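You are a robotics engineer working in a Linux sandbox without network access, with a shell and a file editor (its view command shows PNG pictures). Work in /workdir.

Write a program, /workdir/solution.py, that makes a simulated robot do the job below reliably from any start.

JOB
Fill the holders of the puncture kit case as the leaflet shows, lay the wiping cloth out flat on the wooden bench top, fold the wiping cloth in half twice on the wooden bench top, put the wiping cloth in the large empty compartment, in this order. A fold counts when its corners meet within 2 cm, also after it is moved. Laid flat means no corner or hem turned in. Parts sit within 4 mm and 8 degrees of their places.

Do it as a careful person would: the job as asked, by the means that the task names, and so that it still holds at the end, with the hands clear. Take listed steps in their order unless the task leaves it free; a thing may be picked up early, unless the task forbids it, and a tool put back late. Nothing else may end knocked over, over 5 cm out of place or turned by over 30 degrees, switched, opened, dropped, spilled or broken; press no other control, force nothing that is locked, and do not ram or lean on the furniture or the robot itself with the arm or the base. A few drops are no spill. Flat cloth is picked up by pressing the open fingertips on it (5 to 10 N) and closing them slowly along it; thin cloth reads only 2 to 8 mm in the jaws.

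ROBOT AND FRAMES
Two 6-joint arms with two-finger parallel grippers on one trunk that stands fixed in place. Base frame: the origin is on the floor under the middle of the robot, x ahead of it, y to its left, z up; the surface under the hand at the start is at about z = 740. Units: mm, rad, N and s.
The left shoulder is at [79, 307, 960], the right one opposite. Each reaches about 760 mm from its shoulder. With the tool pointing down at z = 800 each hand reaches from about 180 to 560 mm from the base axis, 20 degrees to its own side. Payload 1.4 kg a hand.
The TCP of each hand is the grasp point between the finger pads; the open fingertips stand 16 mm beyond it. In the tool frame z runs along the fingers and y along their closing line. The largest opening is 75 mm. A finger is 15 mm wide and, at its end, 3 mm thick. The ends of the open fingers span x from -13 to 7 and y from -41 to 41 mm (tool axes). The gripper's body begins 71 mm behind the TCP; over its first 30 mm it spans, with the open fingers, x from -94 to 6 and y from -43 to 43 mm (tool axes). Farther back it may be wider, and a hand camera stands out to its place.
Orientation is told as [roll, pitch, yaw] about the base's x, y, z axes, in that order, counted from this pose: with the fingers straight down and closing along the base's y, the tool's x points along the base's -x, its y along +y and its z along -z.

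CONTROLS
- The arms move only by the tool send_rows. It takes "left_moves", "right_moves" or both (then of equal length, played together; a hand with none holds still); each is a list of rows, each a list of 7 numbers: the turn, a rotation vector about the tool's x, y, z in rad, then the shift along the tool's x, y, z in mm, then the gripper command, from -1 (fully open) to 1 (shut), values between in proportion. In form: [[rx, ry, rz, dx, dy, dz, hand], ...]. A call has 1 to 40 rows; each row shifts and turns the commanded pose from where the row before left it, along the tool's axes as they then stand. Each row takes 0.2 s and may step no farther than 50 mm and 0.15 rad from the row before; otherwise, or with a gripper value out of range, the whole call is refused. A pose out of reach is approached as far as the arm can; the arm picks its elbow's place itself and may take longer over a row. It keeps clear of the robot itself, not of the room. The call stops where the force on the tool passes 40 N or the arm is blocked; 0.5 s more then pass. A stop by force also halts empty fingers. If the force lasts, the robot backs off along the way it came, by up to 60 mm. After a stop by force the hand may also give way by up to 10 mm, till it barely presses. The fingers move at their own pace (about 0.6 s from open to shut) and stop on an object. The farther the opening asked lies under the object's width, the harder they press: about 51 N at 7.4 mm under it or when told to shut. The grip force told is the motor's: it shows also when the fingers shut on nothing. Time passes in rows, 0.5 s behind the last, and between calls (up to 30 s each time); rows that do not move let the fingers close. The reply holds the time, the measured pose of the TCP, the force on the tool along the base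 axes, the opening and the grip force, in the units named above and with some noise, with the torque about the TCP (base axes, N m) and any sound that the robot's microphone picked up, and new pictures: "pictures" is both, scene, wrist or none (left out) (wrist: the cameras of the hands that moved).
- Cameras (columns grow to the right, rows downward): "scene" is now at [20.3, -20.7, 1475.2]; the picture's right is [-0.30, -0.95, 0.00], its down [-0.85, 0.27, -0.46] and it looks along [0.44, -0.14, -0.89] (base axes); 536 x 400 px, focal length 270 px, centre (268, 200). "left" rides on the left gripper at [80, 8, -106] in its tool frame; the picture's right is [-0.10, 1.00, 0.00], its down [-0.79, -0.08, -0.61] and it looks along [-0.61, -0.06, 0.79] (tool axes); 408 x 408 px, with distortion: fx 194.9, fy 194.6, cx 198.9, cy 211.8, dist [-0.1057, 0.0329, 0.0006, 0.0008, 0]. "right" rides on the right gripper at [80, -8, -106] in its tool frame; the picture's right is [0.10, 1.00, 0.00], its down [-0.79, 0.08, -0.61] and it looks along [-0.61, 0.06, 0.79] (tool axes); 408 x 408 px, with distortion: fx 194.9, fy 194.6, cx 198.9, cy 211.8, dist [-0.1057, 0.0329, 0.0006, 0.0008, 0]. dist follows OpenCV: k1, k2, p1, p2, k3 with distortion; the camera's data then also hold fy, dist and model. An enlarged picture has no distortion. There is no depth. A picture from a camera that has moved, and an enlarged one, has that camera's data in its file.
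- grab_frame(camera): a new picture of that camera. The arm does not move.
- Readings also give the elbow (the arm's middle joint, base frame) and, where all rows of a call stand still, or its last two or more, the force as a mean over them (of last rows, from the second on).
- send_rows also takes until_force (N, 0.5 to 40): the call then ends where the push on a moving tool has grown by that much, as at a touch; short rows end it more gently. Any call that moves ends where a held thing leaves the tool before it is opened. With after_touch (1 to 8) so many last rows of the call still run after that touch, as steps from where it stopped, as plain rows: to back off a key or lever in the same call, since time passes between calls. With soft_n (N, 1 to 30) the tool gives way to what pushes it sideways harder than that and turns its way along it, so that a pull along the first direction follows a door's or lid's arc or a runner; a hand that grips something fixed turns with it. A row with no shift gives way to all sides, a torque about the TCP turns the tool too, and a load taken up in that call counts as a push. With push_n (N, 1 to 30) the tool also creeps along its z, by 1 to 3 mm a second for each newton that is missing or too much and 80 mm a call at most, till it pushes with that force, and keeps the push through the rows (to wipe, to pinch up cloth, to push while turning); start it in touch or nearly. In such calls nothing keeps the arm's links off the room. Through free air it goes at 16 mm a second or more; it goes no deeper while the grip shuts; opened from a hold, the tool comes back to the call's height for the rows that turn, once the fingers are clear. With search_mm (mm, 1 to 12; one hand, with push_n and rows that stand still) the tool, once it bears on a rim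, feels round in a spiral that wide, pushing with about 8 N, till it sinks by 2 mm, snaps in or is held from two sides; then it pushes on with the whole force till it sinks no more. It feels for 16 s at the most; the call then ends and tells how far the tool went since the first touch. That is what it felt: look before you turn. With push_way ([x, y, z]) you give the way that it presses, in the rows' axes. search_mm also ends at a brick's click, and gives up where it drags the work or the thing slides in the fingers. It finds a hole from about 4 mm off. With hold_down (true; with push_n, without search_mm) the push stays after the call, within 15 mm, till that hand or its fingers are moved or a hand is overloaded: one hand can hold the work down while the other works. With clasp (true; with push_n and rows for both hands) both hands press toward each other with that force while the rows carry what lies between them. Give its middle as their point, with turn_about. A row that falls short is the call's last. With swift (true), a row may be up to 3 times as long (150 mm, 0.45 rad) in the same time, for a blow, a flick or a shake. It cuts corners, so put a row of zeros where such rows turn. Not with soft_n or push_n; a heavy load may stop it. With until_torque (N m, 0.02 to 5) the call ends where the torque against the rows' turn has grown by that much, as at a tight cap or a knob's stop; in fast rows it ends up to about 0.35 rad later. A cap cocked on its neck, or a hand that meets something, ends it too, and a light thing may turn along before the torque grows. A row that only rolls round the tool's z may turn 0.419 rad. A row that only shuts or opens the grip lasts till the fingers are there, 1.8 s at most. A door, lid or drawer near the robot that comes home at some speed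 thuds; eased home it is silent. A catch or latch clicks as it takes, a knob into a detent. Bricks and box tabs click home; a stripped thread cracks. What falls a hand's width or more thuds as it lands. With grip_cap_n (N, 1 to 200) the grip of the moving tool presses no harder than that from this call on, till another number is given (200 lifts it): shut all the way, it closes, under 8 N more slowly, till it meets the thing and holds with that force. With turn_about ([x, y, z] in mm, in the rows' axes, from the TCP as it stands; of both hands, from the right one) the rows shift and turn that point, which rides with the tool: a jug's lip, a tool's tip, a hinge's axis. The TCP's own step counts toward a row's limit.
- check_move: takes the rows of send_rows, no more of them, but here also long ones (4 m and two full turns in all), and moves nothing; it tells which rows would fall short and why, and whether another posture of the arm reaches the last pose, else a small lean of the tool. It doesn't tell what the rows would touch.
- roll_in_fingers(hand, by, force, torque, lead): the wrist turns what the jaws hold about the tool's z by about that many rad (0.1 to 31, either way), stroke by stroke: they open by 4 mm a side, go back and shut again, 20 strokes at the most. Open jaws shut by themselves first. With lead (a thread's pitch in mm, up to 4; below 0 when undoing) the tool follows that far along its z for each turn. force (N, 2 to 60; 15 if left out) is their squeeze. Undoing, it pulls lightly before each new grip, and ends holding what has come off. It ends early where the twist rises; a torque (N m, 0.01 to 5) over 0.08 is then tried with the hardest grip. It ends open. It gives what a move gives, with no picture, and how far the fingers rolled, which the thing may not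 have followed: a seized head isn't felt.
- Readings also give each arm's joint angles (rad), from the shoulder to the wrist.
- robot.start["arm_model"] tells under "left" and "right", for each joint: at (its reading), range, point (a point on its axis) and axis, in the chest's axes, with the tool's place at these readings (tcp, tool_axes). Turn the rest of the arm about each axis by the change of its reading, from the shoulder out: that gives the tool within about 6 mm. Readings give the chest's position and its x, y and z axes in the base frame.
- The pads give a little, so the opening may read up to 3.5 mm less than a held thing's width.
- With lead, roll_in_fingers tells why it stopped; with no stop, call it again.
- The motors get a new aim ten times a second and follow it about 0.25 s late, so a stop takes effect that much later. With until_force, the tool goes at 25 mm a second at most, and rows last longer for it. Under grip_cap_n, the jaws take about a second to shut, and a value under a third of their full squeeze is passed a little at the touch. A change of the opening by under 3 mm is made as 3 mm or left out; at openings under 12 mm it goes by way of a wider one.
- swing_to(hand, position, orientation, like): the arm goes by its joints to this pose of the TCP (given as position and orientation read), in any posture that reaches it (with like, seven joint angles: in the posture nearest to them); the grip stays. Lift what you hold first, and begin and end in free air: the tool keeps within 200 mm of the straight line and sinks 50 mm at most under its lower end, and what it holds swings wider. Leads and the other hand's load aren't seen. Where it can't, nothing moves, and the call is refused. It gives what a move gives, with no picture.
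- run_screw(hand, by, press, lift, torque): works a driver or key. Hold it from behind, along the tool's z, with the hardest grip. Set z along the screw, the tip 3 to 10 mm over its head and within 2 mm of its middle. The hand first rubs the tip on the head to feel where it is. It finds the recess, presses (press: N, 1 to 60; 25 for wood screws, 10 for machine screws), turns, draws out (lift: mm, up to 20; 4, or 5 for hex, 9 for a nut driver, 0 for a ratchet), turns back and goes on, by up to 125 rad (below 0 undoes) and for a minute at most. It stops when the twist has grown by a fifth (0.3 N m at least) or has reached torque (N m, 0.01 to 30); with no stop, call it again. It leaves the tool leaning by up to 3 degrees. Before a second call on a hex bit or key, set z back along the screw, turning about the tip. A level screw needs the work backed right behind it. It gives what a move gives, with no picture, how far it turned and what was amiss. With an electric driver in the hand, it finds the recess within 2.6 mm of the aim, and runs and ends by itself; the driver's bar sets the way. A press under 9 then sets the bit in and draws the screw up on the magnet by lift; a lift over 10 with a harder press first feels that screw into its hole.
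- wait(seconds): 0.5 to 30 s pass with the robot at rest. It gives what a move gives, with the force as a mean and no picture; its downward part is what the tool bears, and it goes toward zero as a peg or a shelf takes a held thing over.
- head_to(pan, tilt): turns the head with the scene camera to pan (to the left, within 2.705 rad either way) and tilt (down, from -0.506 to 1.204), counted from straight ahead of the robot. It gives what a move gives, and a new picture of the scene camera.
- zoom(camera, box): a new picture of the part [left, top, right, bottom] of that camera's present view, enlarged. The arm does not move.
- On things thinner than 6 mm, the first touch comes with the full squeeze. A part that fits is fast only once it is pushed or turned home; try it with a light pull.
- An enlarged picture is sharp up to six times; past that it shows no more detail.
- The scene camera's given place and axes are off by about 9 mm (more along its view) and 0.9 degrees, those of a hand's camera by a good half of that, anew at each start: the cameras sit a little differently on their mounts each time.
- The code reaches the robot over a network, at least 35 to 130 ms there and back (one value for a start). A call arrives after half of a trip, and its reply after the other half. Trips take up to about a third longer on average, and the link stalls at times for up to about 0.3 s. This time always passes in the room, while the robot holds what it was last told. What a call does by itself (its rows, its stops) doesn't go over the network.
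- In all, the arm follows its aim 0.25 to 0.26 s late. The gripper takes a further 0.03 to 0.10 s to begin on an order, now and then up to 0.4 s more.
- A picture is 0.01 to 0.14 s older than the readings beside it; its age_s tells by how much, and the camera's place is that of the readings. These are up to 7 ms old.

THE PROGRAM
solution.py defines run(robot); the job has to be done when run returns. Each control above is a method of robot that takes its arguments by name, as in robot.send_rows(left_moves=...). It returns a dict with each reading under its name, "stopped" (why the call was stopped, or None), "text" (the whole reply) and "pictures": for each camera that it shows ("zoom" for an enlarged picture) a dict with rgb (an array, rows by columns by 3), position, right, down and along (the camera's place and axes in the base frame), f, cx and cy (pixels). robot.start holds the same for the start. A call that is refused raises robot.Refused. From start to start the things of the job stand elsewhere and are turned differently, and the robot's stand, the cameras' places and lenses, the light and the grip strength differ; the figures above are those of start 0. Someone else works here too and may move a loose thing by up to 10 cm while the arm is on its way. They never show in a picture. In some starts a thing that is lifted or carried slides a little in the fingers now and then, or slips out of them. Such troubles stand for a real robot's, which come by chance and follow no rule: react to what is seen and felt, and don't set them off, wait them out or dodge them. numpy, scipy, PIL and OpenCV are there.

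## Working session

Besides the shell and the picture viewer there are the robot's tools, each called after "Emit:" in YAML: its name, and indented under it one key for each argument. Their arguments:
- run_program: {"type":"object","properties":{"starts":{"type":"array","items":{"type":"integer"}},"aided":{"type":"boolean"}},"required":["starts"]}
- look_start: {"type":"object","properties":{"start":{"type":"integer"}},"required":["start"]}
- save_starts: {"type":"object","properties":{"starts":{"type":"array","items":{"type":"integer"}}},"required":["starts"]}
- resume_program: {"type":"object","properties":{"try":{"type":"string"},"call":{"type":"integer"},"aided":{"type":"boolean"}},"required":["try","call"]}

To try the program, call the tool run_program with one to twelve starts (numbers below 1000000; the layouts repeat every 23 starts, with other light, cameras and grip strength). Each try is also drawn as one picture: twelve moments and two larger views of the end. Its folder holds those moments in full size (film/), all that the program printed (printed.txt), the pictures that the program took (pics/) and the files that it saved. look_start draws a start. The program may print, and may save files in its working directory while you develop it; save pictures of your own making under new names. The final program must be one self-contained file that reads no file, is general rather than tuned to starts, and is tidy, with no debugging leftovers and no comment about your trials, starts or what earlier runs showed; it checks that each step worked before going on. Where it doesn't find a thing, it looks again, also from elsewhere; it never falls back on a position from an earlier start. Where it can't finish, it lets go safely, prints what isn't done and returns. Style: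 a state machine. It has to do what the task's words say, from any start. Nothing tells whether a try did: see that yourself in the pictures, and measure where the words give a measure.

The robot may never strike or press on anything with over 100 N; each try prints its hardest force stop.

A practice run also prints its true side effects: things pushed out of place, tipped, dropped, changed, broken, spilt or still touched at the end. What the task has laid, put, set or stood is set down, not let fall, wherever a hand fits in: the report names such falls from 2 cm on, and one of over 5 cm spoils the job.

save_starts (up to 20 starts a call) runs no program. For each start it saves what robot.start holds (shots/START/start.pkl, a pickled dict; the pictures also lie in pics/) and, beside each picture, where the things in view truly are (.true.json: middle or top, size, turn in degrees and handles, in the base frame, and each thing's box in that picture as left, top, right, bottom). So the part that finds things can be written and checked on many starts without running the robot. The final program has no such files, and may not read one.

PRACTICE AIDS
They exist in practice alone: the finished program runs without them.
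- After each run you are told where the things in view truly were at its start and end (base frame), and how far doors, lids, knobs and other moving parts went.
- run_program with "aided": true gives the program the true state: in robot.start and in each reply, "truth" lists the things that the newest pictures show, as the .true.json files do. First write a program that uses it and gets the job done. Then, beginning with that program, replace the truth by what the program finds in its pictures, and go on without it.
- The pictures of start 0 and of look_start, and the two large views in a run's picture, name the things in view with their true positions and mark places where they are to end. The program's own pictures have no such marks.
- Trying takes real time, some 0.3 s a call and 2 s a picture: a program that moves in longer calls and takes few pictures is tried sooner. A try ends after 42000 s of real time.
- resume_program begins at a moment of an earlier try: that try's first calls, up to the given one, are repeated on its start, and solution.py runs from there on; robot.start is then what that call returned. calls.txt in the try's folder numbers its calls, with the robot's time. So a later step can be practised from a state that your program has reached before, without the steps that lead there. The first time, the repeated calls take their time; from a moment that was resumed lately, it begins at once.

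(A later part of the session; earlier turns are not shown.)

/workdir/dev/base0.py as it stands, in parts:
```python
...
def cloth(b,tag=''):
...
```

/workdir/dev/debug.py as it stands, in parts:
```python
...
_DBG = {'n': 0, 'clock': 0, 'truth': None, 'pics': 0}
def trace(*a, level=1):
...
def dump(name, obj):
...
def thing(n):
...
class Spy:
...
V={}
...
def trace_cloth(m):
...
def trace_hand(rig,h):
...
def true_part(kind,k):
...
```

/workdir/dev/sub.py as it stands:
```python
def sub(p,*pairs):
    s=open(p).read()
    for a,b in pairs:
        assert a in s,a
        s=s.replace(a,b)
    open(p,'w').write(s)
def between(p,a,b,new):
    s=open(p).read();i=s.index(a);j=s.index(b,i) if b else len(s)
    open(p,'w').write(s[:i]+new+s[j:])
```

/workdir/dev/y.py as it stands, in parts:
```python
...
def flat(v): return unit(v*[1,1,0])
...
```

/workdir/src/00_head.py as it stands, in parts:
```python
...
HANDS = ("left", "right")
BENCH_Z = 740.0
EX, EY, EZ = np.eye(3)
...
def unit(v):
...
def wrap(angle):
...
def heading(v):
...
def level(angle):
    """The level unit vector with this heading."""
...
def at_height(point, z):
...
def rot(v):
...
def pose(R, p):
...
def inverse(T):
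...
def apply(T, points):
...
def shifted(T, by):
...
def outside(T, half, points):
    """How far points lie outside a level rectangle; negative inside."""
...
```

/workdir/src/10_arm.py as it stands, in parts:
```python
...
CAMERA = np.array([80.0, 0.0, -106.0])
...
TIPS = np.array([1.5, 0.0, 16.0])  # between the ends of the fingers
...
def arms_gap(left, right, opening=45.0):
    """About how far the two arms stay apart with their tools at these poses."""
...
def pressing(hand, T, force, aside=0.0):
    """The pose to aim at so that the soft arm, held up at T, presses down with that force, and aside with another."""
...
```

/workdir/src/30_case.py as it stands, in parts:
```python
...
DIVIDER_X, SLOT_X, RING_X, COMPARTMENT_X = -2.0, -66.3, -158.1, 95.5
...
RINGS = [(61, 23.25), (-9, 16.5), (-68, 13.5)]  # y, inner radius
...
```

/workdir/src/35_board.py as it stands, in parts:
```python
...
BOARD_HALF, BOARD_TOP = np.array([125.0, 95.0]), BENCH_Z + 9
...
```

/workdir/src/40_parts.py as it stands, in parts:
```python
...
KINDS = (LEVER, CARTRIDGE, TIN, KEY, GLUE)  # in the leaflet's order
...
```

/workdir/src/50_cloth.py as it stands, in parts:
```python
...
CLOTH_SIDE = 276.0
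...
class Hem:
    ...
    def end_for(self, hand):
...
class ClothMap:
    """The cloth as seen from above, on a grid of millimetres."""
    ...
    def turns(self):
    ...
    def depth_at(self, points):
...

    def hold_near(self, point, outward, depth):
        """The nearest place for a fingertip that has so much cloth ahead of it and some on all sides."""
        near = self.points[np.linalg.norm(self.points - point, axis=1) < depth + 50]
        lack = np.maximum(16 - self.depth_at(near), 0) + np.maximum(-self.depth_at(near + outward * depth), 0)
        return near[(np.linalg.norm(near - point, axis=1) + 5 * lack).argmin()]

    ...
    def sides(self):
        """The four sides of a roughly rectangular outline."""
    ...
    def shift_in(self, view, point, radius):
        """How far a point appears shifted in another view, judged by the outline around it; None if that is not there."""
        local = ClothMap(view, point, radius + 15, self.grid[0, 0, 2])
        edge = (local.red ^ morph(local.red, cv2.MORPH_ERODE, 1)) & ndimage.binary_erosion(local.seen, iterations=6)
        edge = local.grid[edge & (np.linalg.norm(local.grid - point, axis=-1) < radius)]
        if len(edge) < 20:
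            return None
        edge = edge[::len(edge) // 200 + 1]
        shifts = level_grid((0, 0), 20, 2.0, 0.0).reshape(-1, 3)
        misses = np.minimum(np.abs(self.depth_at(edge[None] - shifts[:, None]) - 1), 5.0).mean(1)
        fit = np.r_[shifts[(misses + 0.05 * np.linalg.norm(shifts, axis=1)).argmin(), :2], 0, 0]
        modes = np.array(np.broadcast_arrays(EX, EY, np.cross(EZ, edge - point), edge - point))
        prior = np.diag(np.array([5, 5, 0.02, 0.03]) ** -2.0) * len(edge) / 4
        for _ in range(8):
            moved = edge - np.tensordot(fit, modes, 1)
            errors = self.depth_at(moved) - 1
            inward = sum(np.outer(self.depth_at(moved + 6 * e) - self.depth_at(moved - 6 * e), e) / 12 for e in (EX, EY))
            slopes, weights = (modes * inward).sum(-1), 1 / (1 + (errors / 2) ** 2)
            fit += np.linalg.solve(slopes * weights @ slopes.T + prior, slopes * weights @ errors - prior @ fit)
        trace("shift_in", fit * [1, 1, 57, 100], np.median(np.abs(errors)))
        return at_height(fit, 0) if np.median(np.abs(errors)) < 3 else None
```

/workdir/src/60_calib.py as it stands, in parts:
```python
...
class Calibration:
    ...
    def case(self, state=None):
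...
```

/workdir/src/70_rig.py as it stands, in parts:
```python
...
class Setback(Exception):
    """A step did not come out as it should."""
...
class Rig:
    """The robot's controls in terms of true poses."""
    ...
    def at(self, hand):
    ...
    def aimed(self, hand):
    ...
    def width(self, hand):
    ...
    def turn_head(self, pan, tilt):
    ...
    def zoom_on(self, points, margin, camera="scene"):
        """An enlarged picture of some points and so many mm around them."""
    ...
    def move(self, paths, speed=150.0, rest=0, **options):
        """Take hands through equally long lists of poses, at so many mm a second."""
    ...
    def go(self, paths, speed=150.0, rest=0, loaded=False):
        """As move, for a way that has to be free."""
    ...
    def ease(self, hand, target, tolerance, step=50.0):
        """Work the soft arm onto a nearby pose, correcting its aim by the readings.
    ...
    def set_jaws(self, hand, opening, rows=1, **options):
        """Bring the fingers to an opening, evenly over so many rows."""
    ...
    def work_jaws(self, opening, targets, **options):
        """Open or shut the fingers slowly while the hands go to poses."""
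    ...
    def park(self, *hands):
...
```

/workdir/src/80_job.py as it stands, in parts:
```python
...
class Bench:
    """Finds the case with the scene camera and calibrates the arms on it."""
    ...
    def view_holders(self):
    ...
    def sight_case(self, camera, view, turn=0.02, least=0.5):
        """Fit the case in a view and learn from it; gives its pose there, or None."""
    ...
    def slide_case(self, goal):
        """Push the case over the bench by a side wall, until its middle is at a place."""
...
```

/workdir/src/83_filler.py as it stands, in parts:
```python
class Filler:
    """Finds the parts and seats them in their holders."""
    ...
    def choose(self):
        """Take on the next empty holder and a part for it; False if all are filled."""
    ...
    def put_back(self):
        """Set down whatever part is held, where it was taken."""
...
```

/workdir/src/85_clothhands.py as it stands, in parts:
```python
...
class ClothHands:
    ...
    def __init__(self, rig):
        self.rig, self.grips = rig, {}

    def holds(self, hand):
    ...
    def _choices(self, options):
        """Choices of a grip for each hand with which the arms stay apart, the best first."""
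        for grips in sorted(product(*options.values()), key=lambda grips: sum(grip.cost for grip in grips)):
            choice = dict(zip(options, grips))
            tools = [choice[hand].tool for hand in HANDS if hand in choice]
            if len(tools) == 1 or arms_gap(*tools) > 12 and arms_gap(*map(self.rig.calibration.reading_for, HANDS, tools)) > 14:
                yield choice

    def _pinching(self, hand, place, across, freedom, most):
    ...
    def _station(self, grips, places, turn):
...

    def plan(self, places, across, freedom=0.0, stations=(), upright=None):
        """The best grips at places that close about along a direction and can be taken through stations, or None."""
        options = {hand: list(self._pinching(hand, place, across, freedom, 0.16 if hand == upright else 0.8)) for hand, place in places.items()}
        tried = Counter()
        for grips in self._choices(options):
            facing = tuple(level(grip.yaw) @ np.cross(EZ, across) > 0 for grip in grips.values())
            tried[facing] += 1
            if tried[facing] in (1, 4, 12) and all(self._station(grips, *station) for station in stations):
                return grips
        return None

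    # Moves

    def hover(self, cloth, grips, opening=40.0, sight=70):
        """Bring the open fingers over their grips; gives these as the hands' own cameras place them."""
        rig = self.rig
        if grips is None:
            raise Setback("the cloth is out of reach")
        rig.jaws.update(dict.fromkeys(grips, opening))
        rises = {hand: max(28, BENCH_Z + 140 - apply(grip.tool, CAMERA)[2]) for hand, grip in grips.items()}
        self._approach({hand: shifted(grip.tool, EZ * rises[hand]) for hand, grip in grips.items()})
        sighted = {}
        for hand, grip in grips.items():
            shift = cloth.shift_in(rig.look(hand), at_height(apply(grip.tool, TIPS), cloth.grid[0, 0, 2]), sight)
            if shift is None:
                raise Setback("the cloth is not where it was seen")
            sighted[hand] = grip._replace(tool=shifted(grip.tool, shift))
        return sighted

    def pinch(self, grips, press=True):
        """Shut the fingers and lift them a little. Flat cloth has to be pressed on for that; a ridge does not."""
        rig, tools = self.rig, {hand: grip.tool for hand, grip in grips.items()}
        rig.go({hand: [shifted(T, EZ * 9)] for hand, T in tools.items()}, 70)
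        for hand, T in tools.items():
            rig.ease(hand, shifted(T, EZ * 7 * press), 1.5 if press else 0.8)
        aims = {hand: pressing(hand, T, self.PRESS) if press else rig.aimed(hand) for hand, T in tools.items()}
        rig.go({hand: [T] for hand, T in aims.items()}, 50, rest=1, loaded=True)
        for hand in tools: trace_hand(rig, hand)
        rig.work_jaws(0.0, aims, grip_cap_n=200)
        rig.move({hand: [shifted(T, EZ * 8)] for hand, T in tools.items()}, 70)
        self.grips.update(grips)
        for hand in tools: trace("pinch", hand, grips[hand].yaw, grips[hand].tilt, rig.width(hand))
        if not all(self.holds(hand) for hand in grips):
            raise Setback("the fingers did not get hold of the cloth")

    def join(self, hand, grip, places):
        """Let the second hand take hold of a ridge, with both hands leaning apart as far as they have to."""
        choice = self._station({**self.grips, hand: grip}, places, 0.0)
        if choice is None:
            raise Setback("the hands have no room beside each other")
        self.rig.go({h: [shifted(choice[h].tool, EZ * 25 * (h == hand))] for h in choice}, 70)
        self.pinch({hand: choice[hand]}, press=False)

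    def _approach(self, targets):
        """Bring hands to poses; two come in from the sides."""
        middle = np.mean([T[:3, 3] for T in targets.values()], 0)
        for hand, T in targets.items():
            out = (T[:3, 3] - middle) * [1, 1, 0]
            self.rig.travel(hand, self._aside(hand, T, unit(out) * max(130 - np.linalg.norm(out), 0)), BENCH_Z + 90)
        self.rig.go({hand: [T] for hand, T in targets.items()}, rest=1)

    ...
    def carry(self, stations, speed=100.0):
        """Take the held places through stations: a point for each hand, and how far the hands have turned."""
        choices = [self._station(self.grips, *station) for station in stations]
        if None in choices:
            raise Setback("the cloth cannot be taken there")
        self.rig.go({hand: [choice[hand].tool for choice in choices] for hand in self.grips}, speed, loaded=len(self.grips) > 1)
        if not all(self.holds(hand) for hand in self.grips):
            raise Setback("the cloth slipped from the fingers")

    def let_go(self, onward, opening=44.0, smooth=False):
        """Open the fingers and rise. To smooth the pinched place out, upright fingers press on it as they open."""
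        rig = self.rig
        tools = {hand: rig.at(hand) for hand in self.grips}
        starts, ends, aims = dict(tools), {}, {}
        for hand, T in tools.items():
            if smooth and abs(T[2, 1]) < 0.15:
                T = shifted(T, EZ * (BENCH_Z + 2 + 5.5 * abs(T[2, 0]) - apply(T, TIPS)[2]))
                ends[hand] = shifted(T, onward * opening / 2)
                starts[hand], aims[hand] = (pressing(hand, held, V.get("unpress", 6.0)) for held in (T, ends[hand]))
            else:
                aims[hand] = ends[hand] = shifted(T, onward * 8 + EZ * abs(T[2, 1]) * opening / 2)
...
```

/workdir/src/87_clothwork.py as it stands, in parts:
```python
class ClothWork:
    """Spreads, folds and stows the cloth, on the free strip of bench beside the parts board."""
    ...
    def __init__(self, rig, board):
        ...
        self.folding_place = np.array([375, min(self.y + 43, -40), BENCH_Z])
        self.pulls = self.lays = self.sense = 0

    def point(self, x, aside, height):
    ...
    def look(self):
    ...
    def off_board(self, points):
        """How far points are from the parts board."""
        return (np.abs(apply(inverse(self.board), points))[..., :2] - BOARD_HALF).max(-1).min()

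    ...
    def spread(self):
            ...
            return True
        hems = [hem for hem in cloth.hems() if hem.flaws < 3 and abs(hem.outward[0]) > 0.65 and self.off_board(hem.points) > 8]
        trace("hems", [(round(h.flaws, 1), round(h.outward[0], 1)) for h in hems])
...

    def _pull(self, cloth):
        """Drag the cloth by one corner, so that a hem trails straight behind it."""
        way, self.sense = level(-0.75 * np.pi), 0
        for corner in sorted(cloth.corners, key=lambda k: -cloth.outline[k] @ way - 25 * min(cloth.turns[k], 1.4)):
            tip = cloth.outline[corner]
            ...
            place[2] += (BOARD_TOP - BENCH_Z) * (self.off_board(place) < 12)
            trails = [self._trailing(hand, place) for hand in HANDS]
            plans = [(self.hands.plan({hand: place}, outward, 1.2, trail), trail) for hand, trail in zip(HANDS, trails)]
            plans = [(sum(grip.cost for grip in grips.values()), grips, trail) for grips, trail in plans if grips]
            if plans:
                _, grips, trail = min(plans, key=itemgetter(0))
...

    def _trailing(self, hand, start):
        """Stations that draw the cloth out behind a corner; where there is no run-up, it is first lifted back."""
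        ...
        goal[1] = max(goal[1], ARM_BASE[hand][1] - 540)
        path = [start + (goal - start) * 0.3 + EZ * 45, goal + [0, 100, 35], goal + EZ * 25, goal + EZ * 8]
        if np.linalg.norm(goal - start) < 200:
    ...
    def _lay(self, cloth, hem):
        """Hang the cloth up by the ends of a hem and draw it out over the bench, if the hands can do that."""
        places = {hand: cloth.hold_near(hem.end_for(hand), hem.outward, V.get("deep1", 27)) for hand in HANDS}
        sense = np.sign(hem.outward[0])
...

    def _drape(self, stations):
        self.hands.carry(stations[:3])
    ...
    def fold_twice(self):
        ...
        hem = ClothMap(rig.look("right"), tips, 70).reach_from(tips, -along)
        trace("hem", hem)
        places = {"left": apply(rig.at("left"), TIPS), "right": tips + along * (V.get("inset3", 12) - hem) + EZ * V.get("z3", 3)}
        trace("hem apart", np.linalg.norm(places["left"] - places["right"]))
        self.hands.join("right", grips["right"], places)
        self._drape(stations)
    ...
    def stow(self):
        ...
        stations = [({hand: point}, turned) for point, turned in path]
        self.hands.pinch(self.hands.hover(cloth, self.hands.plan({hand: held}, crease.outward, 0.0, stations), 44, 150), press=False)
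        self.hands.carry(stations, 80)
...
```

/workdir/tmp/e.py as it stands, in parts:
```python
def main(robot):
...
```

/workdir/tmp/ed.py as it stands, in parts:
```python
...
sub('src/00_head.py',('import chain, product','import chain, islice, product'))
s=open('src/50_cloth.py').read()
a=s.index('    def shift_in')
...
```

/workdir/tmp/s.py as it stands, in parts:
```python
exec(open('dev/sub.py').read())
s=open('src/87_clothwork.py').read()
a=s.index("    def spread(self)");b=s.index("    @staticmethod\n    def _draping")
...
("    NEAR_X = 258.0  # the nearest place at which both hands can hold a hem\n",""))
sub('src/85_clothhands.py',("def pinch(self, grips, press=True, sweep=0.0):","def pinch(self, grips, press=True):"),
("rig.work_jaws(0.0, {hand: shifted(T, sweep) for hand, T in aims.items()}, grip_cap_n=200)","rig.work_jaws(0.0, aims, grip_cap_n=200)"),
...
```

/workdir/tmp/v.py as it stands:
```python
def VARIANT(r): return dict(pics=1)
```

```bash
cd /workdir && python3 - <<'E'
exec(open('dev/sub.py').read())
s=open('src/85_clothhands.py').read()
def cut(s,a,b): return s[s.index(a):s.index(b)]
sub('src/85_clothhands.py',
("        self.rig, self.grips = rig, {}\n","        self.rig, self.grips, self.room = rig, {}, 12\n"),
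("""            if len(tools) == 1 or arms_gap(*tools) > 12 and arms_gap(*map(self.rig.calibration.reading_for, HANDS, tools)) > 14:
""","""            readings = map(self.rig.calibration.reading_for, HANDS, tools)
            if len(tools) == 1 or arms_gap(*tools) > self.room and arms_gap(*readings) > self.room + 2:
"""),
(cut(s,'    def plan(','    # Moves'),'''    def plan(self, places, across, freedom=0.0, stations=(), upright=None):
        """The best grips at places that close about along a direction and can be taken through stations, or None."""
        options = {hand: list(self._pinching(hand, place, across, freedom, 0.16 if hand == upright else 0.8))
                   for hand, place in places.items()}
        for self.room in (12,) if upright else (40, 12):
            tried = Counter()
            for grips in self._choices(options):
                facing = tuple(level(grip.yaw) @ np.cross(EZ, across) > 0 for grip in grips.values())
                tried[facing] += 1
                if tried[facing] in (1, 4, 12) and all(self._station(grips, *station) for station in stations):
                    return grips
        return None

'''),
("""        rises = {hand: max(28, BENCH_Z + 140 - apply(grip.tool, CAMERA)[2]) for hand, grip in grips.items()}
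        self._approach({hand: shifted(grip.tool, EZ * rises[hand]) for hand, grip in grips.items()})
""","""        rise = max(28, *(BENCH_Z + 140 - apply(grip.tool, CAMERA)[2] for grip in grips.values()))
        self._approach({hand: shifted(grip.tool, EZ * rise) for hand, grip in grips.items()})
"""),
(cut(s,'    def pinch(','    def join('),'''    def _press(self, tools, force):
        """Set the fingertips down at poses, with a force or none; gives the poses that the hands then aim at."""
        rig = self.rig
        rig.go({hand: [shifted(T, EZ * 9)] for hand, T in tools.items()}, 70)
        for hand, T in tools.items():
            rig.ease(hand, shifted(T, EZ * 7 * (force > 0)), 1.5 if force else 0.8)
        aims = {hand: pressing(hand, T, force) if force else rig.aimed(hand) for hand, T in tools.items()}
        rig.go({hand: [T] for hand, T in aims.items()}, 50, rest=1, loaded=True)
        for hand in tools: trace_hand(rig, hand)
        return aims

    def _slide(self, tools, force):
        """Take pressing fingertips to other poses; the cloth's top layer goes along."""
        aims = {hand: pressing(hand, T, force) for hand, T in tools.items()}
        self.rig.move({hand: [T] for hand, T in aims.items()}, 50, rest=1, loaded=True)
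        return aims

    def stroke(self, grips, way):
        """Draw the cloth over the bench under the fingertips, which leaves no crease in it."""
        self._press({hand: grip.tool for hand, grip in grips.items()}, 4.0)
        self._slide({hand: shifted(grip.tool, way) for hand, grip in grips.items()}, 4.0)
        self.rig.move({hand: [shifted(self.rig.at(hand), EZ * rise) for rise in (3, 25)] for hand in grips}, 70)

    def pinch(self, grips, press=PRESS, draw=None):
        """Shut the fingers and lift them a little. Flat cloth has to be pressed on for that; a ridge does not.

        Where other layers may lie under the place, it is first drawn off them.
        """
        rig, tools = self.rig, {hand: grip.tool for hand, grip in grips.items()}
        openings = dict(rig.jaws)
        for force in (press, 1.6 * press):
            rig.jaws.update({hand: openings[hand] for hand in tools})
            aims = self._press(tools, force)
            if draw is not None:
                tools, draw = {hand: shifted(T, draw) for hand, T in tools.items()}, None
                aims = self._slide(tools, force)
            rig.work_jaws(0.0, aims, grip_cap_n=200)
            rig.move({hand: [shifted(T, EZ * 8)] for hand, T in tools.items()}, 70)
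            self.grips.update(grips)
            for hand in tools: trace("pinch", hand, grips[hand].yaw, grips[hand].tilt, rig.width(hand))
            tools = {hand: T for hand, T in tools.items() if not self.holds(hand)}
            if not tools:
                return
        raise Setback("the fingers did not get hold of the cloth")

'''),
("self.pinch({hand: choice[hand]}, press=False)","self.pinch({hand: choice[hand]}, press=0)"),
("        self.rig.go({hand: [T] for hand, T in targets.items()}, rest=1)","        self.rig.move({hand: [T] for hand, T in targets.items()}, rest=1)"),
(cut(s,'        self.rig.go({hand: [choice[hand].tool for choice in choices]','    def let_go('),'''        while choices:
            paths = {hand: [choice[hand].tool for choice in choices] for hand in self.grips}
            stopped = self.rig.move(paths, speed, loaded=len(paths) > 1)
            if not all(self.holds(hand) for hand in paths):
                raise Setback("the cloth slipped from the fingers")
            misses = sum(np.linalg.norm(np.array(path) - self.rig.at(hand), axis=(1, 2)) for hand, path in paths.items())
            choices = choices[misses.argmin() + 1:] if stopped else []

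    def set_down(self, toward):
        """Lower whatever is still held, drawing it out toward a place, and let go."""
        empty = [hand for hand in self.grips if not self.holds(hand)]
        for hand in empty:
            del self.grips[hand]
            self.rig.set_jaws(hand, 44.0)
            self.rig.park(hand)
        tips = {hand: apply(self.rig.at(hand), TIPS) for hand in self.grips}
        if tips:
            way = toward - np.mean(list(tips.values()), 0)
            for share in np.array([1, 0.5, 0]) * min(-way[2] / 120, 1):
                station = {hand: at_height(tip + way * share, BENCH_Z + 10) for hand, tip in tips.items()}, 0.0
                if self._station(self.grips, *station):
                    self.carry([station])
                    break
            self.let_go(0 * way)

'''))
s=open('src/87_clothwork.py').read()
sub('src/87_clothwork.py',
("self.pulls = self.lays = self.sense = 0","self.lays = self.strokes = self.sense = 0"),
("(np.abs(apply(inverse(self.board), points))[..., :2] - BOARD_HALF).max(-1).min()","outside(self.board, BOARD_HALF, points).min()"),
(cut(s,'        hems = [hem for hem in cloth.hems()','    def _pull('),'''        if cloth.area > 0.84 * CLOTH_SIDE ** 2 and self.strokes < 2:
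            self.strokes += 1
            self._smooth(cloth)
            return False
        hems = [hem for hem in cloth.hems() if hem.flaws < 3]
        trace("hems", [(round(h.flaws, 1), round(h.outward[0], 1)) for h in hems])
        hems.sort(key=lambda hem: hem.flaws + (0.15 + 0.4 * self.sense) * hem.outward[0] + 1.5 * hem.outward[1] ** 4)
        if not any(self._lay(cloth, hem) for hem in hems[:3]):
            self._pull(cloth)
        return False

    def _smooth(self, cloth):
        """Draw the cloth away from its most uneven side, which then trails flat."""
        def roughness(k):
            before, side, after = (cloth.sides[(k + step) % 4] for step in (-1, 0, 1))
            drawn_in = CLOTH_SIDE - min(before.length, after.length)
            return side.sag + drawn_in + 10 * self.sense * side.outward[0] - 6 * side.turns.sum()

        side = cloth.sides[max(range(4), key=roughness) - 2]
        way = side.outward * min(75, self.off_board(side.points + side.outward * 75) + 70)
        end = side.middle - side.outward * 22 + way
        plans = [self.hands.plan({hand: end}, side.along, 0.3) for hand in HANDS]
        grips = min(filter(None, plans), key=lambda grips: sum(grip.cost for grip in grips.values()), default=None)
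        trace("CLOTH smooth", way)
        if grips:
            grips = {hand: grip._replace(tool=shifted(grip.tool, -way)) for hand, grip in grips.items()}
            self.hands.stroke(self.hands.hover(cloth, grips, 60.0, 150), way)

'''),
("""            trails = [self._trailing(hand, place) for hand in HANDS]
            plans = [(self.hands.plan({hand: place}, outward, 1.2, trail), trail) for hand, trail in zip(HANDS, trails)]
            plans = [(sum(grip.cost for grip in grips.values()), grips, trail) for grips, trail in plans if grips]
""","""            plans = []
            for hand in HANDS:
                trail = self._trailing(hand, place)
                grips = self.hands.plan({hand: place}, outward, 1.2, trail)
                if grips:
                    plans.append((grips[hand].cost + trail[-1][0][hand][1] / 100, grips, trail))
"""),
("        way, self.sense = level(-0.75 * np.pi), 0\n","        way, self.sense, self.strokes = level(-0.75 * np.pi), 0, 0\n"),
("path = [start + (goal - start) * 0.3 + EZ * 45, goal + [0, 100, 35], goal + EZ * 25, goal + EZ * 8]",
 "high = V.get('high', 45)\n        path = [start + (goal - start) * 0.15 + EZ * high, start + (goal - start) * 0.5 + EZ * high, goal + EZ * 20, goal + EZ * 8]"),
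(cut(s,'        places = {hand: cloth.hold_near(hem.end_for','    def _drape('),'''        places = {hand: cloth.hold_near(hem.end_for(hand), hem.outward, V.get("deep1", 28), V.get("side1", 24)) for hand in HANDS}
        sense, draw = np.sign(hem.outward[0]), hem.outward * 15
        facing = np.cross(unit(places["left"] - places["right"]), EZ) * sense
        slack = 2 - 0.8 * np.clip(CLOTH_SIDE - 6 - hem.length, 0, 25)
        stations = self._draping({hand: place + draw for hand, place in places.items()}, facing, CLOTH_SIDE - 42,
                                 self.point(400 + 120 * sense, 0, 0), EX * sense, slack, 60, ((18, 24), (0, 6)))
        if self.off_board(list(places.values())) < 30 or np.linalg.norm(places["left"] - places["right"]) < 120:
            return False
        grips = self.hands.plan(places, hem.outward, 0.3, [stations[2], stations[-2]])
        if grips:
            self.lays, self.strokes, self.sense = self.lays + 1, 0, sense
            self.hands.pinch(self.hands.hover(cloth, grips), draw=draw)
            self._drape(stations)
            self.hands.let_go(EX * sense, smooth=V.get("smooth1", True))
        return bool(grips)

    @staticmethod
    def _draping(places, facing, length, end, onward, slack=2, slide=55, ending=((0, 8),)):
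        """Stations that hang so long a cloth up from some places, turn it to face onward, and draw it out to an end."""
        start, turn = np.mean(list(places.values()), 0), wrap(heading(onward) - heading(facing))
        top = end - onward * (length + slide) + EZ * (length + 30)
        rising = [(start + EZ * length * 0.5, 0), (at_height((2 * start + top) / 3, top[2]), turn / 3), (top, turn)]
        slope = [(-length * rest - slide * lag, length * rest + 8) for rest, lag in ((1, 0.85), (0.85, 0.4), (0.5, 0.15), (0.15, 0))]
        sinking = [(end + onward * ahead + EZ * height, turn) for ahead, height in (*slope, *ending)]
        offsets = {hand: place - start - unit(place - start) * slack / 2 for hand, place in places.items()}
        return [({hand: middle + rot(EZ * turned) @ offset for hand, offset in offsets.items()}, turned)
                for middle, turned in rising + sinking]

'''),
("""        trace("hem", hem)
""","""        trace("hem", hem)
        if hem is None:
            raise Setback("the cloth's hem was not seen")
"""),
("44, 150), press=False)","44, 150), press=0)"))
sub('src/50_cloth.py',("def hold_near(self, point, outward, depth):","def hold_near(self, point, outward, depth, around=16):"),("np.maximum(16 - self.depth_at(near), 0)","np.maximum(around - self.depth_at(near), 0)"),
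("np.median(np.abs(errors)) < 3 else None","np.median(np.abs(errors)) < 2.5 + 250 / radius else None"))
E
cat > src/90_machine.py <<'E'


class Job:
    """The state machine. A state is a method that does a step, checks it and gives the next state."""
    PATIENCE = 12  # setbacks that a state may have
    STEPS = ("filling the holders", "laying the cloth flat", "the first fold", "the second fold", "stowing the cloth")

    def __init__(self, robot):
        self.rig = Rig(robot)
        self.bench = Bench(self.rig)
        self.filler = Filler(self.rig, self.bench)
        self.cloth = self.home = None
        self.uncalibrated = list(HANDS)
        self.done = 0  # of the steps
        self.visits, self.setbacks = Counter(), Counter()

    def run(self, state=None):
        state = state or self.find_case
        while state is not None:
            trace_state(self, state)
            self.visits[state.__name__] += 1
            try:
                state = state()
            except (Setback, self.rig.robot.Refused) as setback:
                trace("SETBACK", setback)
                state = self.recover(state)

    def recover(self, state):
        """Put down what is held; gives the state to go on with, or None once this one has failed too often."""
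        self.setbacks[state.__name__] += 1
        for _ in range(3):
            try:
                self.filler.put_back()
                if self.cloth:
                    self.cloth.hands.set_down(self.cloth.point(370, -100, 0))
                break
            except (Setback, self.rig.robot.Refused) as setback:
                trace("SETBACK again", setback)
        if self.setbacks[state.__name__] > self.PATIENCE:
            return None
        return {self.calibrate: self.find_case, self.pick: self.survey, self.place: self.survey,
                self.fold_once: self.spread, self.fold_twice: None, self.stow: None}.get(state, state)

    # The states

    def find_case(self):
        self.rig.park(*HANDS)
        self.bench.find_case()
        self.bench.sight_case("scene", self.bench.view_holders())
        return self.calibrate

    def calibrate(self):
        while self.uncalibrated:
            self.bench.calibrate(self.uncalibrated[0])
            self.rig.park(self.uncalibrated.pop(0))
        return self.survey

    def survey(self):
        self.filler.survey()
        if not self.filler.choose():
            self.done = 1
            return self.make_room
        lack = 265 - apply(self.rig.calibration.case(), [[RING_X, y, 0] for y, _ in RINGS])[:, 0].min()
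        if lack > 35:
            self._slide(self.rig.calibration.case()[:3, 3] + EX * lack)
            return self.survey
        return self.pick

    def _slide(self, goal):
        if self.home is None:
            self.home = self.rig.calibration.case()[:3, 3]
        self.bench.slide_case(goal)

    def pick(self):
        self.filler.pick()
        return self.place

    def place(self):
        self.filler.place()
        return self.survey

    def make_room(self):
        self.cloth = ClothWork(self.rig, self.filler.layout.board)
        self._slide([400, self.cloth.y - 380 - 150 * abs(self.rig.calibration.case()[1, 0])])
        return self.spread

    def spread(self):
        if self.cloth.spread():
            self.done = 2
            return self.fold_once
        return self.spread if self.visits["spread"] < V.get("tries", 30) else None

    def fold_once(self):
        self.cloth.fold_once()
        return self.fold_twice

    def fold_twice(self):
        self.cloth.fold_twice()
        return self.stow

    def stow(self):
        self.cloth.stow()
        return self.restore

    def restore(self):
        self.bench.slide_case(self.home)
        self.rig.park(*HANDS)
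        trace_end(self)
E
cat >> dev/debug.py <<'E'
class _P(pickle.Pickler):
    def persistent_id(s,o):
        if isinstance(o,Spy): return 'robot'
        if any(o is k for k in KINDS): return 'K%d'%[k is o for k in KINDS].index(True)
        if isinstance(o,type) and globals().get(o.__name__) is o and o.__name__ not in('Counter','cKDTree','Rotation'): return 'C'+o.__name__
        if isinstance(o,np.ndarray) and o.size>50000: return 'big'
class _U(pickle.Unpickler):
    def persistent_load(s,i): return s.robot if i=='robot' else None if i=='big' else KINDS[int(i[1:])] if i[0]=='K' else globals()[i[1:]]
def trace_state(job,state):
    n=state.__name__;V['fold']=n in('fold_twice','stow','restore','check_fold','check_folds','verify','inspect')
    if n not in('pick','place'):
        trace('STATE',n)
        _P(open('%04d_j%s.pkl'%(_DBG['n'],n),'wb')).dump((job,n,{k:v for k,v in _DBG.items()}))
    if n=='make_room' and thing('puncture kit case'):
        t=thing('puncture kit case')[0];_DBG['off']=job.rig.calibration.case()@inverse(pose(rot(EZ*np.radians(t['yaw']+90)),[*t['centre'][:2],740]))
    if n==V.get('stop'): job.cloth.look();raise SystemExit
def trace_end(job):
    rig=job.rig;C=rig.calibration.case();c=apply(C,[95,0,0]);rig.turn_head(heading(c),1.0);m=ClothMap(rig.zoom_on(c,150),c,z=752);trace_cloth(m)
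    if thing('puncture kit case'):
        rig.look('scene');trace('END',[true_part(k,i) for k in KINDS for i in range(len(k.seats))])
E
cat > dev/e11.py <<'E'
def run(robot):
    import io,base64
    V.update(VARIANT(robot));trace('V',V);robot=Spy(robot)
    try:
        if robot.start['clock']>1:
            u=_U(io.BytesIO(base64.b64decode(_JOB)));u.robot=robot;job,n,d=u.load();_DBG.update(d);job.rig.last=robot.wait(seconds=0.5)
            if 'main' in globals(): main(job)
            else: job.run(getattr(job,V.get('state',n)))
        else:
            job=Job(robot)
            if V.get('nofill'): Filler.choose=lambda s:False
            job.run()
    except SystemExit: pass
    except Exception as e:
        import traceback;print('CRASH',repr(e),[(f.name,f.lineno) for f in traceback.extract_tb(e.__traceback__)])
    finally: print(' '*2500)
E
cat > dev/j.sh <<'E'
#!/bin/bash
# j.sh "variant dict args" [job pkl [experiment.py]]  : debug build of the whole job
cd /workdir; echo "def VARIANT(r): return dict($1)" > tmp/v.py
[ -n "$2" ] && echo "_JOB='$(base64 -w0 $2)'" >> tmp/v.py
dev/build.sh tmp/v.py dev/e11.py $3
E
chmod +x dev/j.sh; dev/j.sh "tries=8"
```

```text
(no output)
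```

Emit:
run_program:
  starts: [0,3,4,5,7,11,13,14]
  aided: true

```text
start 0: the program ran to its end; ended at 985 s after 625 calls; force stops 0; side effects: none; picture: runs/067_start0/film.png
truly, at the start (base frame, mm): puncture kit case middle [422.0, -237.0, 751.0], turned -80.0 degrees; tyre lever middle [430.0, 115.0, 754.0], turned -154.0 degrees; tyre lever middle [375.0, 1.0, 755.0], turned -99.0 degrees; gas cartridge middle [381.0, 44.0, 760.0], turned -99.0 degrees; gas cartridge middle [368.0, -45.0, 760.0], turned -99.0 degrees; patch tin middle [240.0, -18.0, 760.0], turned -99.0 degrees; spoke key middle [251.0, 51.0, 757.0], turned -99.0 degrees; glue bottle middle [305.0, 110.0, 775.0], turned -87.0 degrees; wiping cloth middle [620.0, 58.0, 755.0], its own corners [[685.0, 81.0, 741.0], [686.0, 8.0, 741.0], [523.0, 1.0, 743.0], [595.0, 186.0, 741.0]], 31% lying open; large empty compartment top [516.0, -221.0, 744.0], turned -80.0 degrees; torch middle [439.0, 594.0, 970.0], turned 1.0 degrees; puncture parts board middle [319.0, 31.0, 746.0], turned -99.0 degrees
truly, at the end (base frame, mm): puncture kit case middle [418.0, -245.0, 751.0], turned -75.0 degrees; tyre lever middle [349.0, -240.0, 750.0], turned -73.0 degrees; tyre lever middle [337.0, -194.0, 750.0], turned -75.0 degrees; gas cartridge middle [361.0, -284.0, 755.0], turned 106.0 degrees; gas cartridge middle [374.0, -328.0, 755.0], turned 106.0 degrees; patch tin middle [250.0, -229.0, 755.0], turned -98.0 degrees; spoke key middle [268.0, -295.0, 752.0], turned -152.0 degrees; glue bottle middle [284.0, -353.0, 770.0], turned -111.0 degrees; wiping cloth middle [535.0, -210.0, 754.0], its own corners [[506.0, -121.0, 762.0], [552.0, -114.0, 745.0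], [432.0, -192.0, 745.0], [438.0, -176.0, 749.0]], 31% lying open; wooden bench top top [590.0, -400.0, 740.0], turned -90.0 degrees; large empty compartment top [510.0, -220.0, 744.0], turned -75.0 degrees

start 3: the program ran to its end; ended at 996 s after 627 calls; force stops 0; side effects: none; picture: runs/067_start3/film.png
truly, at the start (base frame, mm): puncture kit case middle [405.0, 43.0, 751.0], turned -99.0 degrees; tyre lever middle [410.0, 389.0, 755.0], turned -95.0 degrees; tyre lever middle [403.0, 299.0, 755.0], turned -95.0 degrees; gas cartridge middle [254.0, 332.0, 760.0], turned -10.0 degrees; gas cartridge middle [399.0, 253.0, 760.0], turned -95.0 degrees; patch tin middle [306.0, 260.0, 760.0], turned -108.0 degrees; spoke key middle [314.0, 348.0, 757.0], turned -84.0 degrees; glue bottle middle [325.0, 407.0, 775.0], turned 8.0 degrees; wiping cloth middle [566.0, 362.0, 757.0], its own corners [[594.0, 386.0, 741.0], [639.0, 339.0, 741.0], [472.0, 297.0, 741.0], [508.0, 484.0, 741.0]], 31% lying open; wooden bench top top [590.0, -100.0, 740.0], turned -90.0 degrees; large empty compartment top [500.0, 28.0, 744.0], turned -99.0 degrees; puncture parts board middle [345.0, 326.0, 746.0], turned -95.0 degrees
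truly, at the end (base frame, mm): puncture kit case middle [413.0, 33.0, 751.0], turned -100.0 degrees; tyre lever middle [352.0, 67.0, 750.0], turned -101.0 degrees; tyre lever middle [361.0, 113.0, 750.0], turned -100.0 degrees; gas cartridge middle [337.0, -22.0, 755.0], turned -100.0 degrees; gas cartridge middle [343.0, 24.0, 755.0], turned -100.0 degrees; patch tin middle [268.0, 122.0, 755.0], turned -142.0 degrees; spoke key middle [256.0, 52.0, 752.0], turned -158.0 degrees; glue bottle middle [245.0, -5.0, 770.0], turned -74.0 degrees; wiping cloth middle [517.0, 28.0, 749.0], its own corners [[489.0, 114.0, 749.0], [478.0, 115.0, 750.0], [446.0, 90.0, 759.0], [481.0, 106.0, 753.0]], 29% lying open; wooden bench top top [590.0, -100.0, 740.0], turned -90.0 degrees; large empty compartment top [507.0, 16.0, 744.0], turned -100.0 degrees; puncture parts board middle [345.0, 326.0, 746.0], turned -95.0 degrees

start 4: the program ran to its end; ended at 1152 s after 733 calls; force stops 0; side effects: none; picture: runs/067_start4/film.png
truly, at the start (base frame, mm): puncture kit case middle [402.0, 99.0, 751.0], turned -89.0 degrees; tyre lever middle [377.0, 389.0, 755.0], turned -91.0 degrees; tyre lever middle [375.0, 299.0, 755.0], turned -91.0 degrees; gas cartridge middle [295.0, 396.0, 760.0], turned 173.0 degrees; gas cartridge middle [374.0, 252.0, 760.0], turned -91.0 degrees; patch tin middle [244.0, 263.0, 760.0], turned -91.0 degrees; spoke key middle [245.0, 333.0, 757.0], turned -91.0 degrees; glue bottle middle [247.0, 392.0, 775.0], turned -91.0 degrees; wiping cloth middle [573.0, 433.0, 753.0], its own corners [[617.0, 457.0, 744.0], [635.0, 392.0, 741.0], [452.0, 383.0, 741.0], [500.0, 545.0, 722.0]], 32% lying open; wooden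 bench top top [590.0, -100.0, 740.0], turned -90.0 degrees; large empty compartment top [498.0, 101.0, 744.0], turned -89.0 degrees; puncture parts board middle [315.0, 322.0, 746.0], turned -91.0 degrees
truly, at the end (base frame, mm): puncture kit case middle [403.0, -376.0, 751.0], turned -90.0 degrees; tyre lever middle [338.0, -307.0, 750.0], turned -90.0 degrees; tyre lever middle [337.0, -353.0, 750.0], turned -89.0 degrees; gas cartridge middle [339.0, -445.0, 755.0], turned -90.0 degrees; gas cartridge middle [339.0, -400.0, 755.0], turned -90.0 degrees; patch tin middle [246.0, -315.0, 755.0], turned -95.0 degrees; spoke key middle [245.0, -386.0, 752.0], turned -148.0 degrees; glue bottle middle [246.0, -445.0, 770.0], turned 178.0 degrees; wiping cloth middle [389.0, -9.0, 744.0], its own corners [[235.0, -9.0, 744.0], [487.0, -114.0, 750.0], [513.0, -93.0, 741.0], [247.0, -22.0, 746.0]], 49% lying open; wooden bench top top [590.0, -100.0, 740.0], turned -90.0 degrees; large empty compartment top [499.0, -375.0, 744.0], turned -90.0 degrees; puncture parts board middle [315.0, 322.0, 746.0], turned -91.0 degrees

start 5: the program ran to its end; ended at 867 s after 557 calls; force stops 0; side effects: none; picture: runs/067_start5/film.png
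truly, at the start (base frame, mm): puncture kit case middle [438.0, -147.0, 751.0], turned -87.0 degrees; tyre lever middle [327.0, 201.0, 755.0], turned -78.0 degrees; tyre lever middle [369.0, 103.0, 755.0], turned -94.0 degrees; gas cartridge middle [371.0, 147.0, 760.0], turned -94.0 degrees; gas cartridge middle [366.0, 57.0, 760.0], turned -94.0 degrees; patch tin middle [254.0, 51.0, 760.0], turned -81.0 degrees; spoke key middle [264.0, 117.0, 757.0], turned 52.0 degrees; glue bottle middle [227.0, 219.0, 775.0], turned 13.0 degrees; wiping cloth middle [609.0, 244.0, 756.0], its own corners [[634.0, 284.0, 741.0], [673.0, 223.0, 741.0], [537.0, 170.0, 741.0], [514.0, 338.0, 734.0]], 28% lying open; wooden bench top top [590.0, -300.0, 740.0], turned -90.0 degrees; large empty compartment top [533.0, -142.0, 744.0], turned -87.0 degrees; puncture parts board middle [310.0, 129.0, 746.0], turned -94.0 degrees
truly, at the end (base frame, mm): puncture kit case middle [443.0, -145.0, 751.0], turned -88.0 degrees; tyre lever middle [378.0, -124.0, 750.0], turned -89.0 degrees; tyre lever middle [375.0, -78.0, 750.0], turned -88.0 degrees; gas cartridge middle [376.0, -171.0, 755.0], turned -89.0 degrees; gas cartridge middle [378.0, -215.0, 755.0], turned -88.0 degrees; patch tin middle [284.0, -87.0, 755.0], turned -101.0 degrees; spoke key middle [286.0, -158.0, 752.0], turned 17.0 degrees; glue bottle middle [286.0, -217.0, 770.0], turned -20.0 degrees; wiping cloth middle [542.0, -140.0, 749.0], its own corners [[493.0, -64.0, 748.0], [487.0, -66.0, 745.0], [460.0, -85.0, 746.0], [487.0, -75.0, 752.0]], 28% lying open; wooden bench top top [590.0, -300.0, 740.0], turned -90.0 degrees; large empty compartment top [539.0, -142.0, 744.0], turned -88.0 degrees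; puncture parts board middle [310.0, 129.0, 746.0], turned -94.0 degrees

start 7: the program ran to its end; ended at 978 s after 624 calls; force stops 0; side effects: none; picture: runs/067_start7/film.png
truly, at the start (base frame, mm): puncture kit case middle [450.0, -86.0, 751.0], turned -94.0 degrees; tyre lever middle [369.0, 239.0, 755.0], turned -90.0 degrees; tyre lever middle [370.0, 149.0, 755.0], turned -90.0 degrees; gas cartridge middle [370.0, 193.0, 760.0], turned -90.0 degrees; gas cartridge middle [370.0, 103.0, 760.0], turned -90.0 degrees; patch tin middle [240.0, 110.0, 760.0], turned -90.0 degrees; spoke key middle [240.0, 180.0, 757.0], turned -90.0 degrees; glue bottle middle [265.0, 233.0, 775.0], turned 167.0 degrees; wiping cloth middle [622.0, 235.0, 752.0], its own corners [[654.0, 244.0, 743.0], [671.0, 186.0, 741.0], [503.0, 199.0, 743.0], [598.0, 364.0, 742.0]], 33% lying open; wooden bench top top [590.0, -250.0, 740.0], turned -90.0 degrees; large empty compartment top [546.0, -92.0, 744.0], turned -94.0 degrees; puncture parts board middle [310.0, 171.0, 746.0], turned -90.0 degrees
truly, at the end (base frame, mm): puncture kit case middle [456.0, -90.0, 751.0], turned -94.0 degrees; tyre lever middle [393.0, -62.0, 750.0], turned -94.0 degrees; tyre lever middle [397.0, -17.0, 750.0], turned -95.0 degrees; gas cartridge middle [385.0, -154.0, 755.0], turned -94.0 degrees; gas cartridge middle [388.0, -108.0, 755.0], turned -94.0 degrees; patch tin middle [303.0, -18.0, 755.0], turned -92.0 degrees; spoke key middle [298.0, -87.0, 752.0], turned -137.0 degrees; glue bottle middle [294.0, -145.0, 770.0], turned -148.0 degrees; wiping cloth middle [555.0, -96.0, 749.0], its own corners [[512.0, -16.0, 750.0], [513.0, -18.0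, 745.0], [471.0, -40.0, 746.0], [501.0, -24.0, 753.0]], 28% lying open; wooden bench top top [590.0, -250.0, 740.0], turned -90.0 degrees; large empty compartment top [552.0, -98.0, 744.0], turned -94.0 degrees; puncture parts board middle [310.0, 171.0, 746.0], turned -90.0 degrees

start 11: the program ran to its end; ended at 929 s after 580 calls; force stops 0; side effects: none; picture: runs/067_start11/film.png
truly, at the start (base frame, mm): puncture kit case middle [453.0, -28.0, 751.0], turned -99.0 degrees; tyre lever middle [367.0, 325.0, 754.0], turned -34.0 degrees; tyre lever middle [385.0, 202.0, 755.0], turned -93.0 degrees; gas cartridge middle [387.0, 245.0, 760.0], turned -93.0 degrees; gas cartridge middle [383.0, 155.0, 760.0], turned -93.0 degrees; patch tin middle [268.0, 177.0, 760.0], turned 42.0 degrees; spoke key middle [289.0, 240.0, 757.0], turned 93.0 degrees; glue bottle middle [291.0, 293.0, 775.0], turned -9.0 degrees; wiping cloth middle [601.0, 311.0, 757.0], its own corners [[632.0, 347.0, 745.0], [666.0, 295.0, 741.0], [518.0, 282.0, 741.0], [532.0, 416.0, 741.0]], 28% lying open; wooden bench top top [590.0, -200.0, 740.0], turned -90.0 degrees; large empty compartment top [547.0, -44.0, 744.0], turned -99.0 degrees; puncture parts board middle [326.0, 226.0, 746.0], turned -93.0 degrees
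truly, at the end (base frame, mm): puncture kit case middle [459.0, -40.0, 751.0], turned -100.0 degrees; tyre lever middle [397.0, -7.0, 750.0], turned -100.0 degrees; tyre lever middle [405.0, 38.0, 750.0], turned -100.0 degrees; gas cartridge middle [381.0, -96.0, 755.0], turned -99.0 degrees; gas cartridge middle [388.0, -52.0, 755.0], turned -99.0 degrees; patch tin middle [313.0, 46.0, 755.0], turned 39.0 degrees; spoke key middle [302.0, -22.0, 752.0], turned 49.0 degrees; glue bottle middle [291.0, -81.0, 770.0], turned -61.0 degrees; wiping cloth middle [564.0, -66.0, 752.0], its own corners [[579.0, 26.0, 747.0], [647.0, 3.0, 745.0], [522.0, 19.0, 753.0], [471.0, -22.0, 745.0]], 32% lying open; wooden bench top top [590.0, -200.0, 740.0], turned -90.0 degrees; large empty compartment top [553.0, -57.0, 744.0], turned -100.0 degrees; puncture parts board middle [326.0, 226.0, 746.0], turned -93.0 degrees

start 13: the program ran to its end; ended at 1112 s after 723 calls; force stops 0; side effects: none; picture: runs/067_start13/film.png
truly, at the start (base frame, mm): puncture kit case middle [459.0, -105.0, 751.0], turned -79.0 degrees; tyre lever middle [478.0, 270.0, 755.0], turned 139.0 degrees; tyre lever middle [447.0, 151.0, 755.0], turned -80.0 degrees; gas cartridge middle [439.0, 194.0, 760.0], turned -80.0 degrees; gas cartridge middle [454.0, 105.0, 760.0], turned -80.0 degrees; patch tin middle [352.0, 98.0, 760.0], turned -52.0 degrees; spoke key middle [321.0, 170.0, 757.0], turned -160.0 degrees; glue bottle middle [317.0, 236.0, 775.0], turned -124.0 degrees; wiping cloth middle [710.0, 244.0, 755.0], its own corners [[736.0, 271.0, 747.0], [775.0, 217.0, 741.0], [625.0, 151.0, 741.0], [617.0, 343.0, 741.0]], 32% lying open; wooden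 bench top top [640.0, -250.0, 740.0], turned -90.0 degrees; large empty compartment top [553.0, -87.0, 744.0], turned -79.0 degrees; puncture parts board middle [384.0, 162.0, 746.0], turned -80.0 degrees
truly, at the end (base frame, mm): puncture kit case middle [416.0, -522.0, 751.0], turned -80.0 degrees; tyre lever middle [348.0, -512.0, 750.0], turned -80.0 degrees; tyre lever middle [341.0, -466.0, 750.0], turned -80.0 degrees; gas cartridge middle [362.0, -602.0, 755.0], turned -82.0 degrees; gas cartridge middle [354.0, -557.0, 755.0], turned -82.0 degrees; patch tin middle [251.0, -488.0, 755.0], turned -14.0 degrees; spoke key middle [262.0, -557.0, 752.0], turned 125.0 degrees; glue bottle middle [271.0, -615.0, 770.0], turned -150.0 degrees; wiping cloth middle [415.0, -108.0, 742.0], its own corners [[557.0, 26.0, 741.0], [542.0, -250.0, 741.0], [286.0, -221.0, 761.0], [284.0, 29.0, 742.0]], 98% lying open; wooden bench top top [640.0, -250.0, 740.0], turned -90.0 degrees; large empty compartment top [511.0, -505.0, 744.0], turned -80.0 degrees; puncture parts board middle [384.0, 162.0, 746.0], turned -80.0 degrees

start 14: the program ran to its end; ended at 1150 s after 671 calls; force stops 0; side effects: none; picture: runs/067_start14/film.png
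truly, at the start (base frame, mm): puncture kit case middle [474.0, -106.0, 751.0], turned -79.0 degrees; tyre lever middle [464.0, 243.0, 755.0], turned -94.0 degrees; tyre lever middle [458.0, 154.0, 755.0], turned -94.0 degrees; gas cartridge middle [427.0, 200.0, 760.0], turned 79.0 degrees; gas cartridge middle [455.0, 108.0, 760.0], turned -94.0 degrees; patch tin middle [362.0, 126.0, 760.0], turned 83.0 degrees; spoke key middle [330.0, 193.0, 757.0], turned -94.0 degrees; glue bottle middle [318.0, 270.0, 775.0], turned 12.0 degrees; wiping cloth middle [653.0, 198.0, 759.0], its own corners [[687.0, 237.0, 744.0], [715.0, 177.0, 741.0], [569.0, 144.0, 741.0], [565.0, 292.0, 741.0]], 27% lying open; wooden bench top top [640.0, -250.0, 740.0], turned -90.0 degrees; large empty compartment top [568.0, -87.0, 744.0], turned -79.0 degrees; puncture parts board middle [399.0, 179.0, 746.0], turned -94.0 degrees
truly, at the end (base frame, mm): puncture kit case middle [467.0, -106.0, 751.0], turned -79.0 degrees; tyre lever middle [390.0, -50.0, 750.0], turned -78.0 degrees; tyre lever middle [399.0, -95.0, 750.0], turned -79.0 degrees; gas cartridge middle [415.0, -186.0, 755.0], turned -79.0 degrees; gas cartridge middle [405.0, -141.0, 755.0], turned -79.0 degrees; patch tin middle [300.0, -75.0, 755.0], turned 48.0 degrees; spoke key middle [313.0, -143.0, 752.0], turned -35.0 degrees; glue bottle middle [318.0, 270.0, 775.0], turned 12.0 degrees; wiping cloth middle [653.0, 198.0, 759.0], its own corners [[687.0, 237.0, 744.0], [715.0, 177.0, 741.0], [569.0, 144.0, 741.0], [565.0, 292.0, 741.0]], 27% lying open; wooden bench top top [640.0, -250.0, 740.0], turned -90.0 degrees; large empty compartment top [561.0, -88.0, 744.0], turned -79.0 degrees; puncture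 parts board middle [399.0, 179.0, 746.0], turned -94.0 degrees
```

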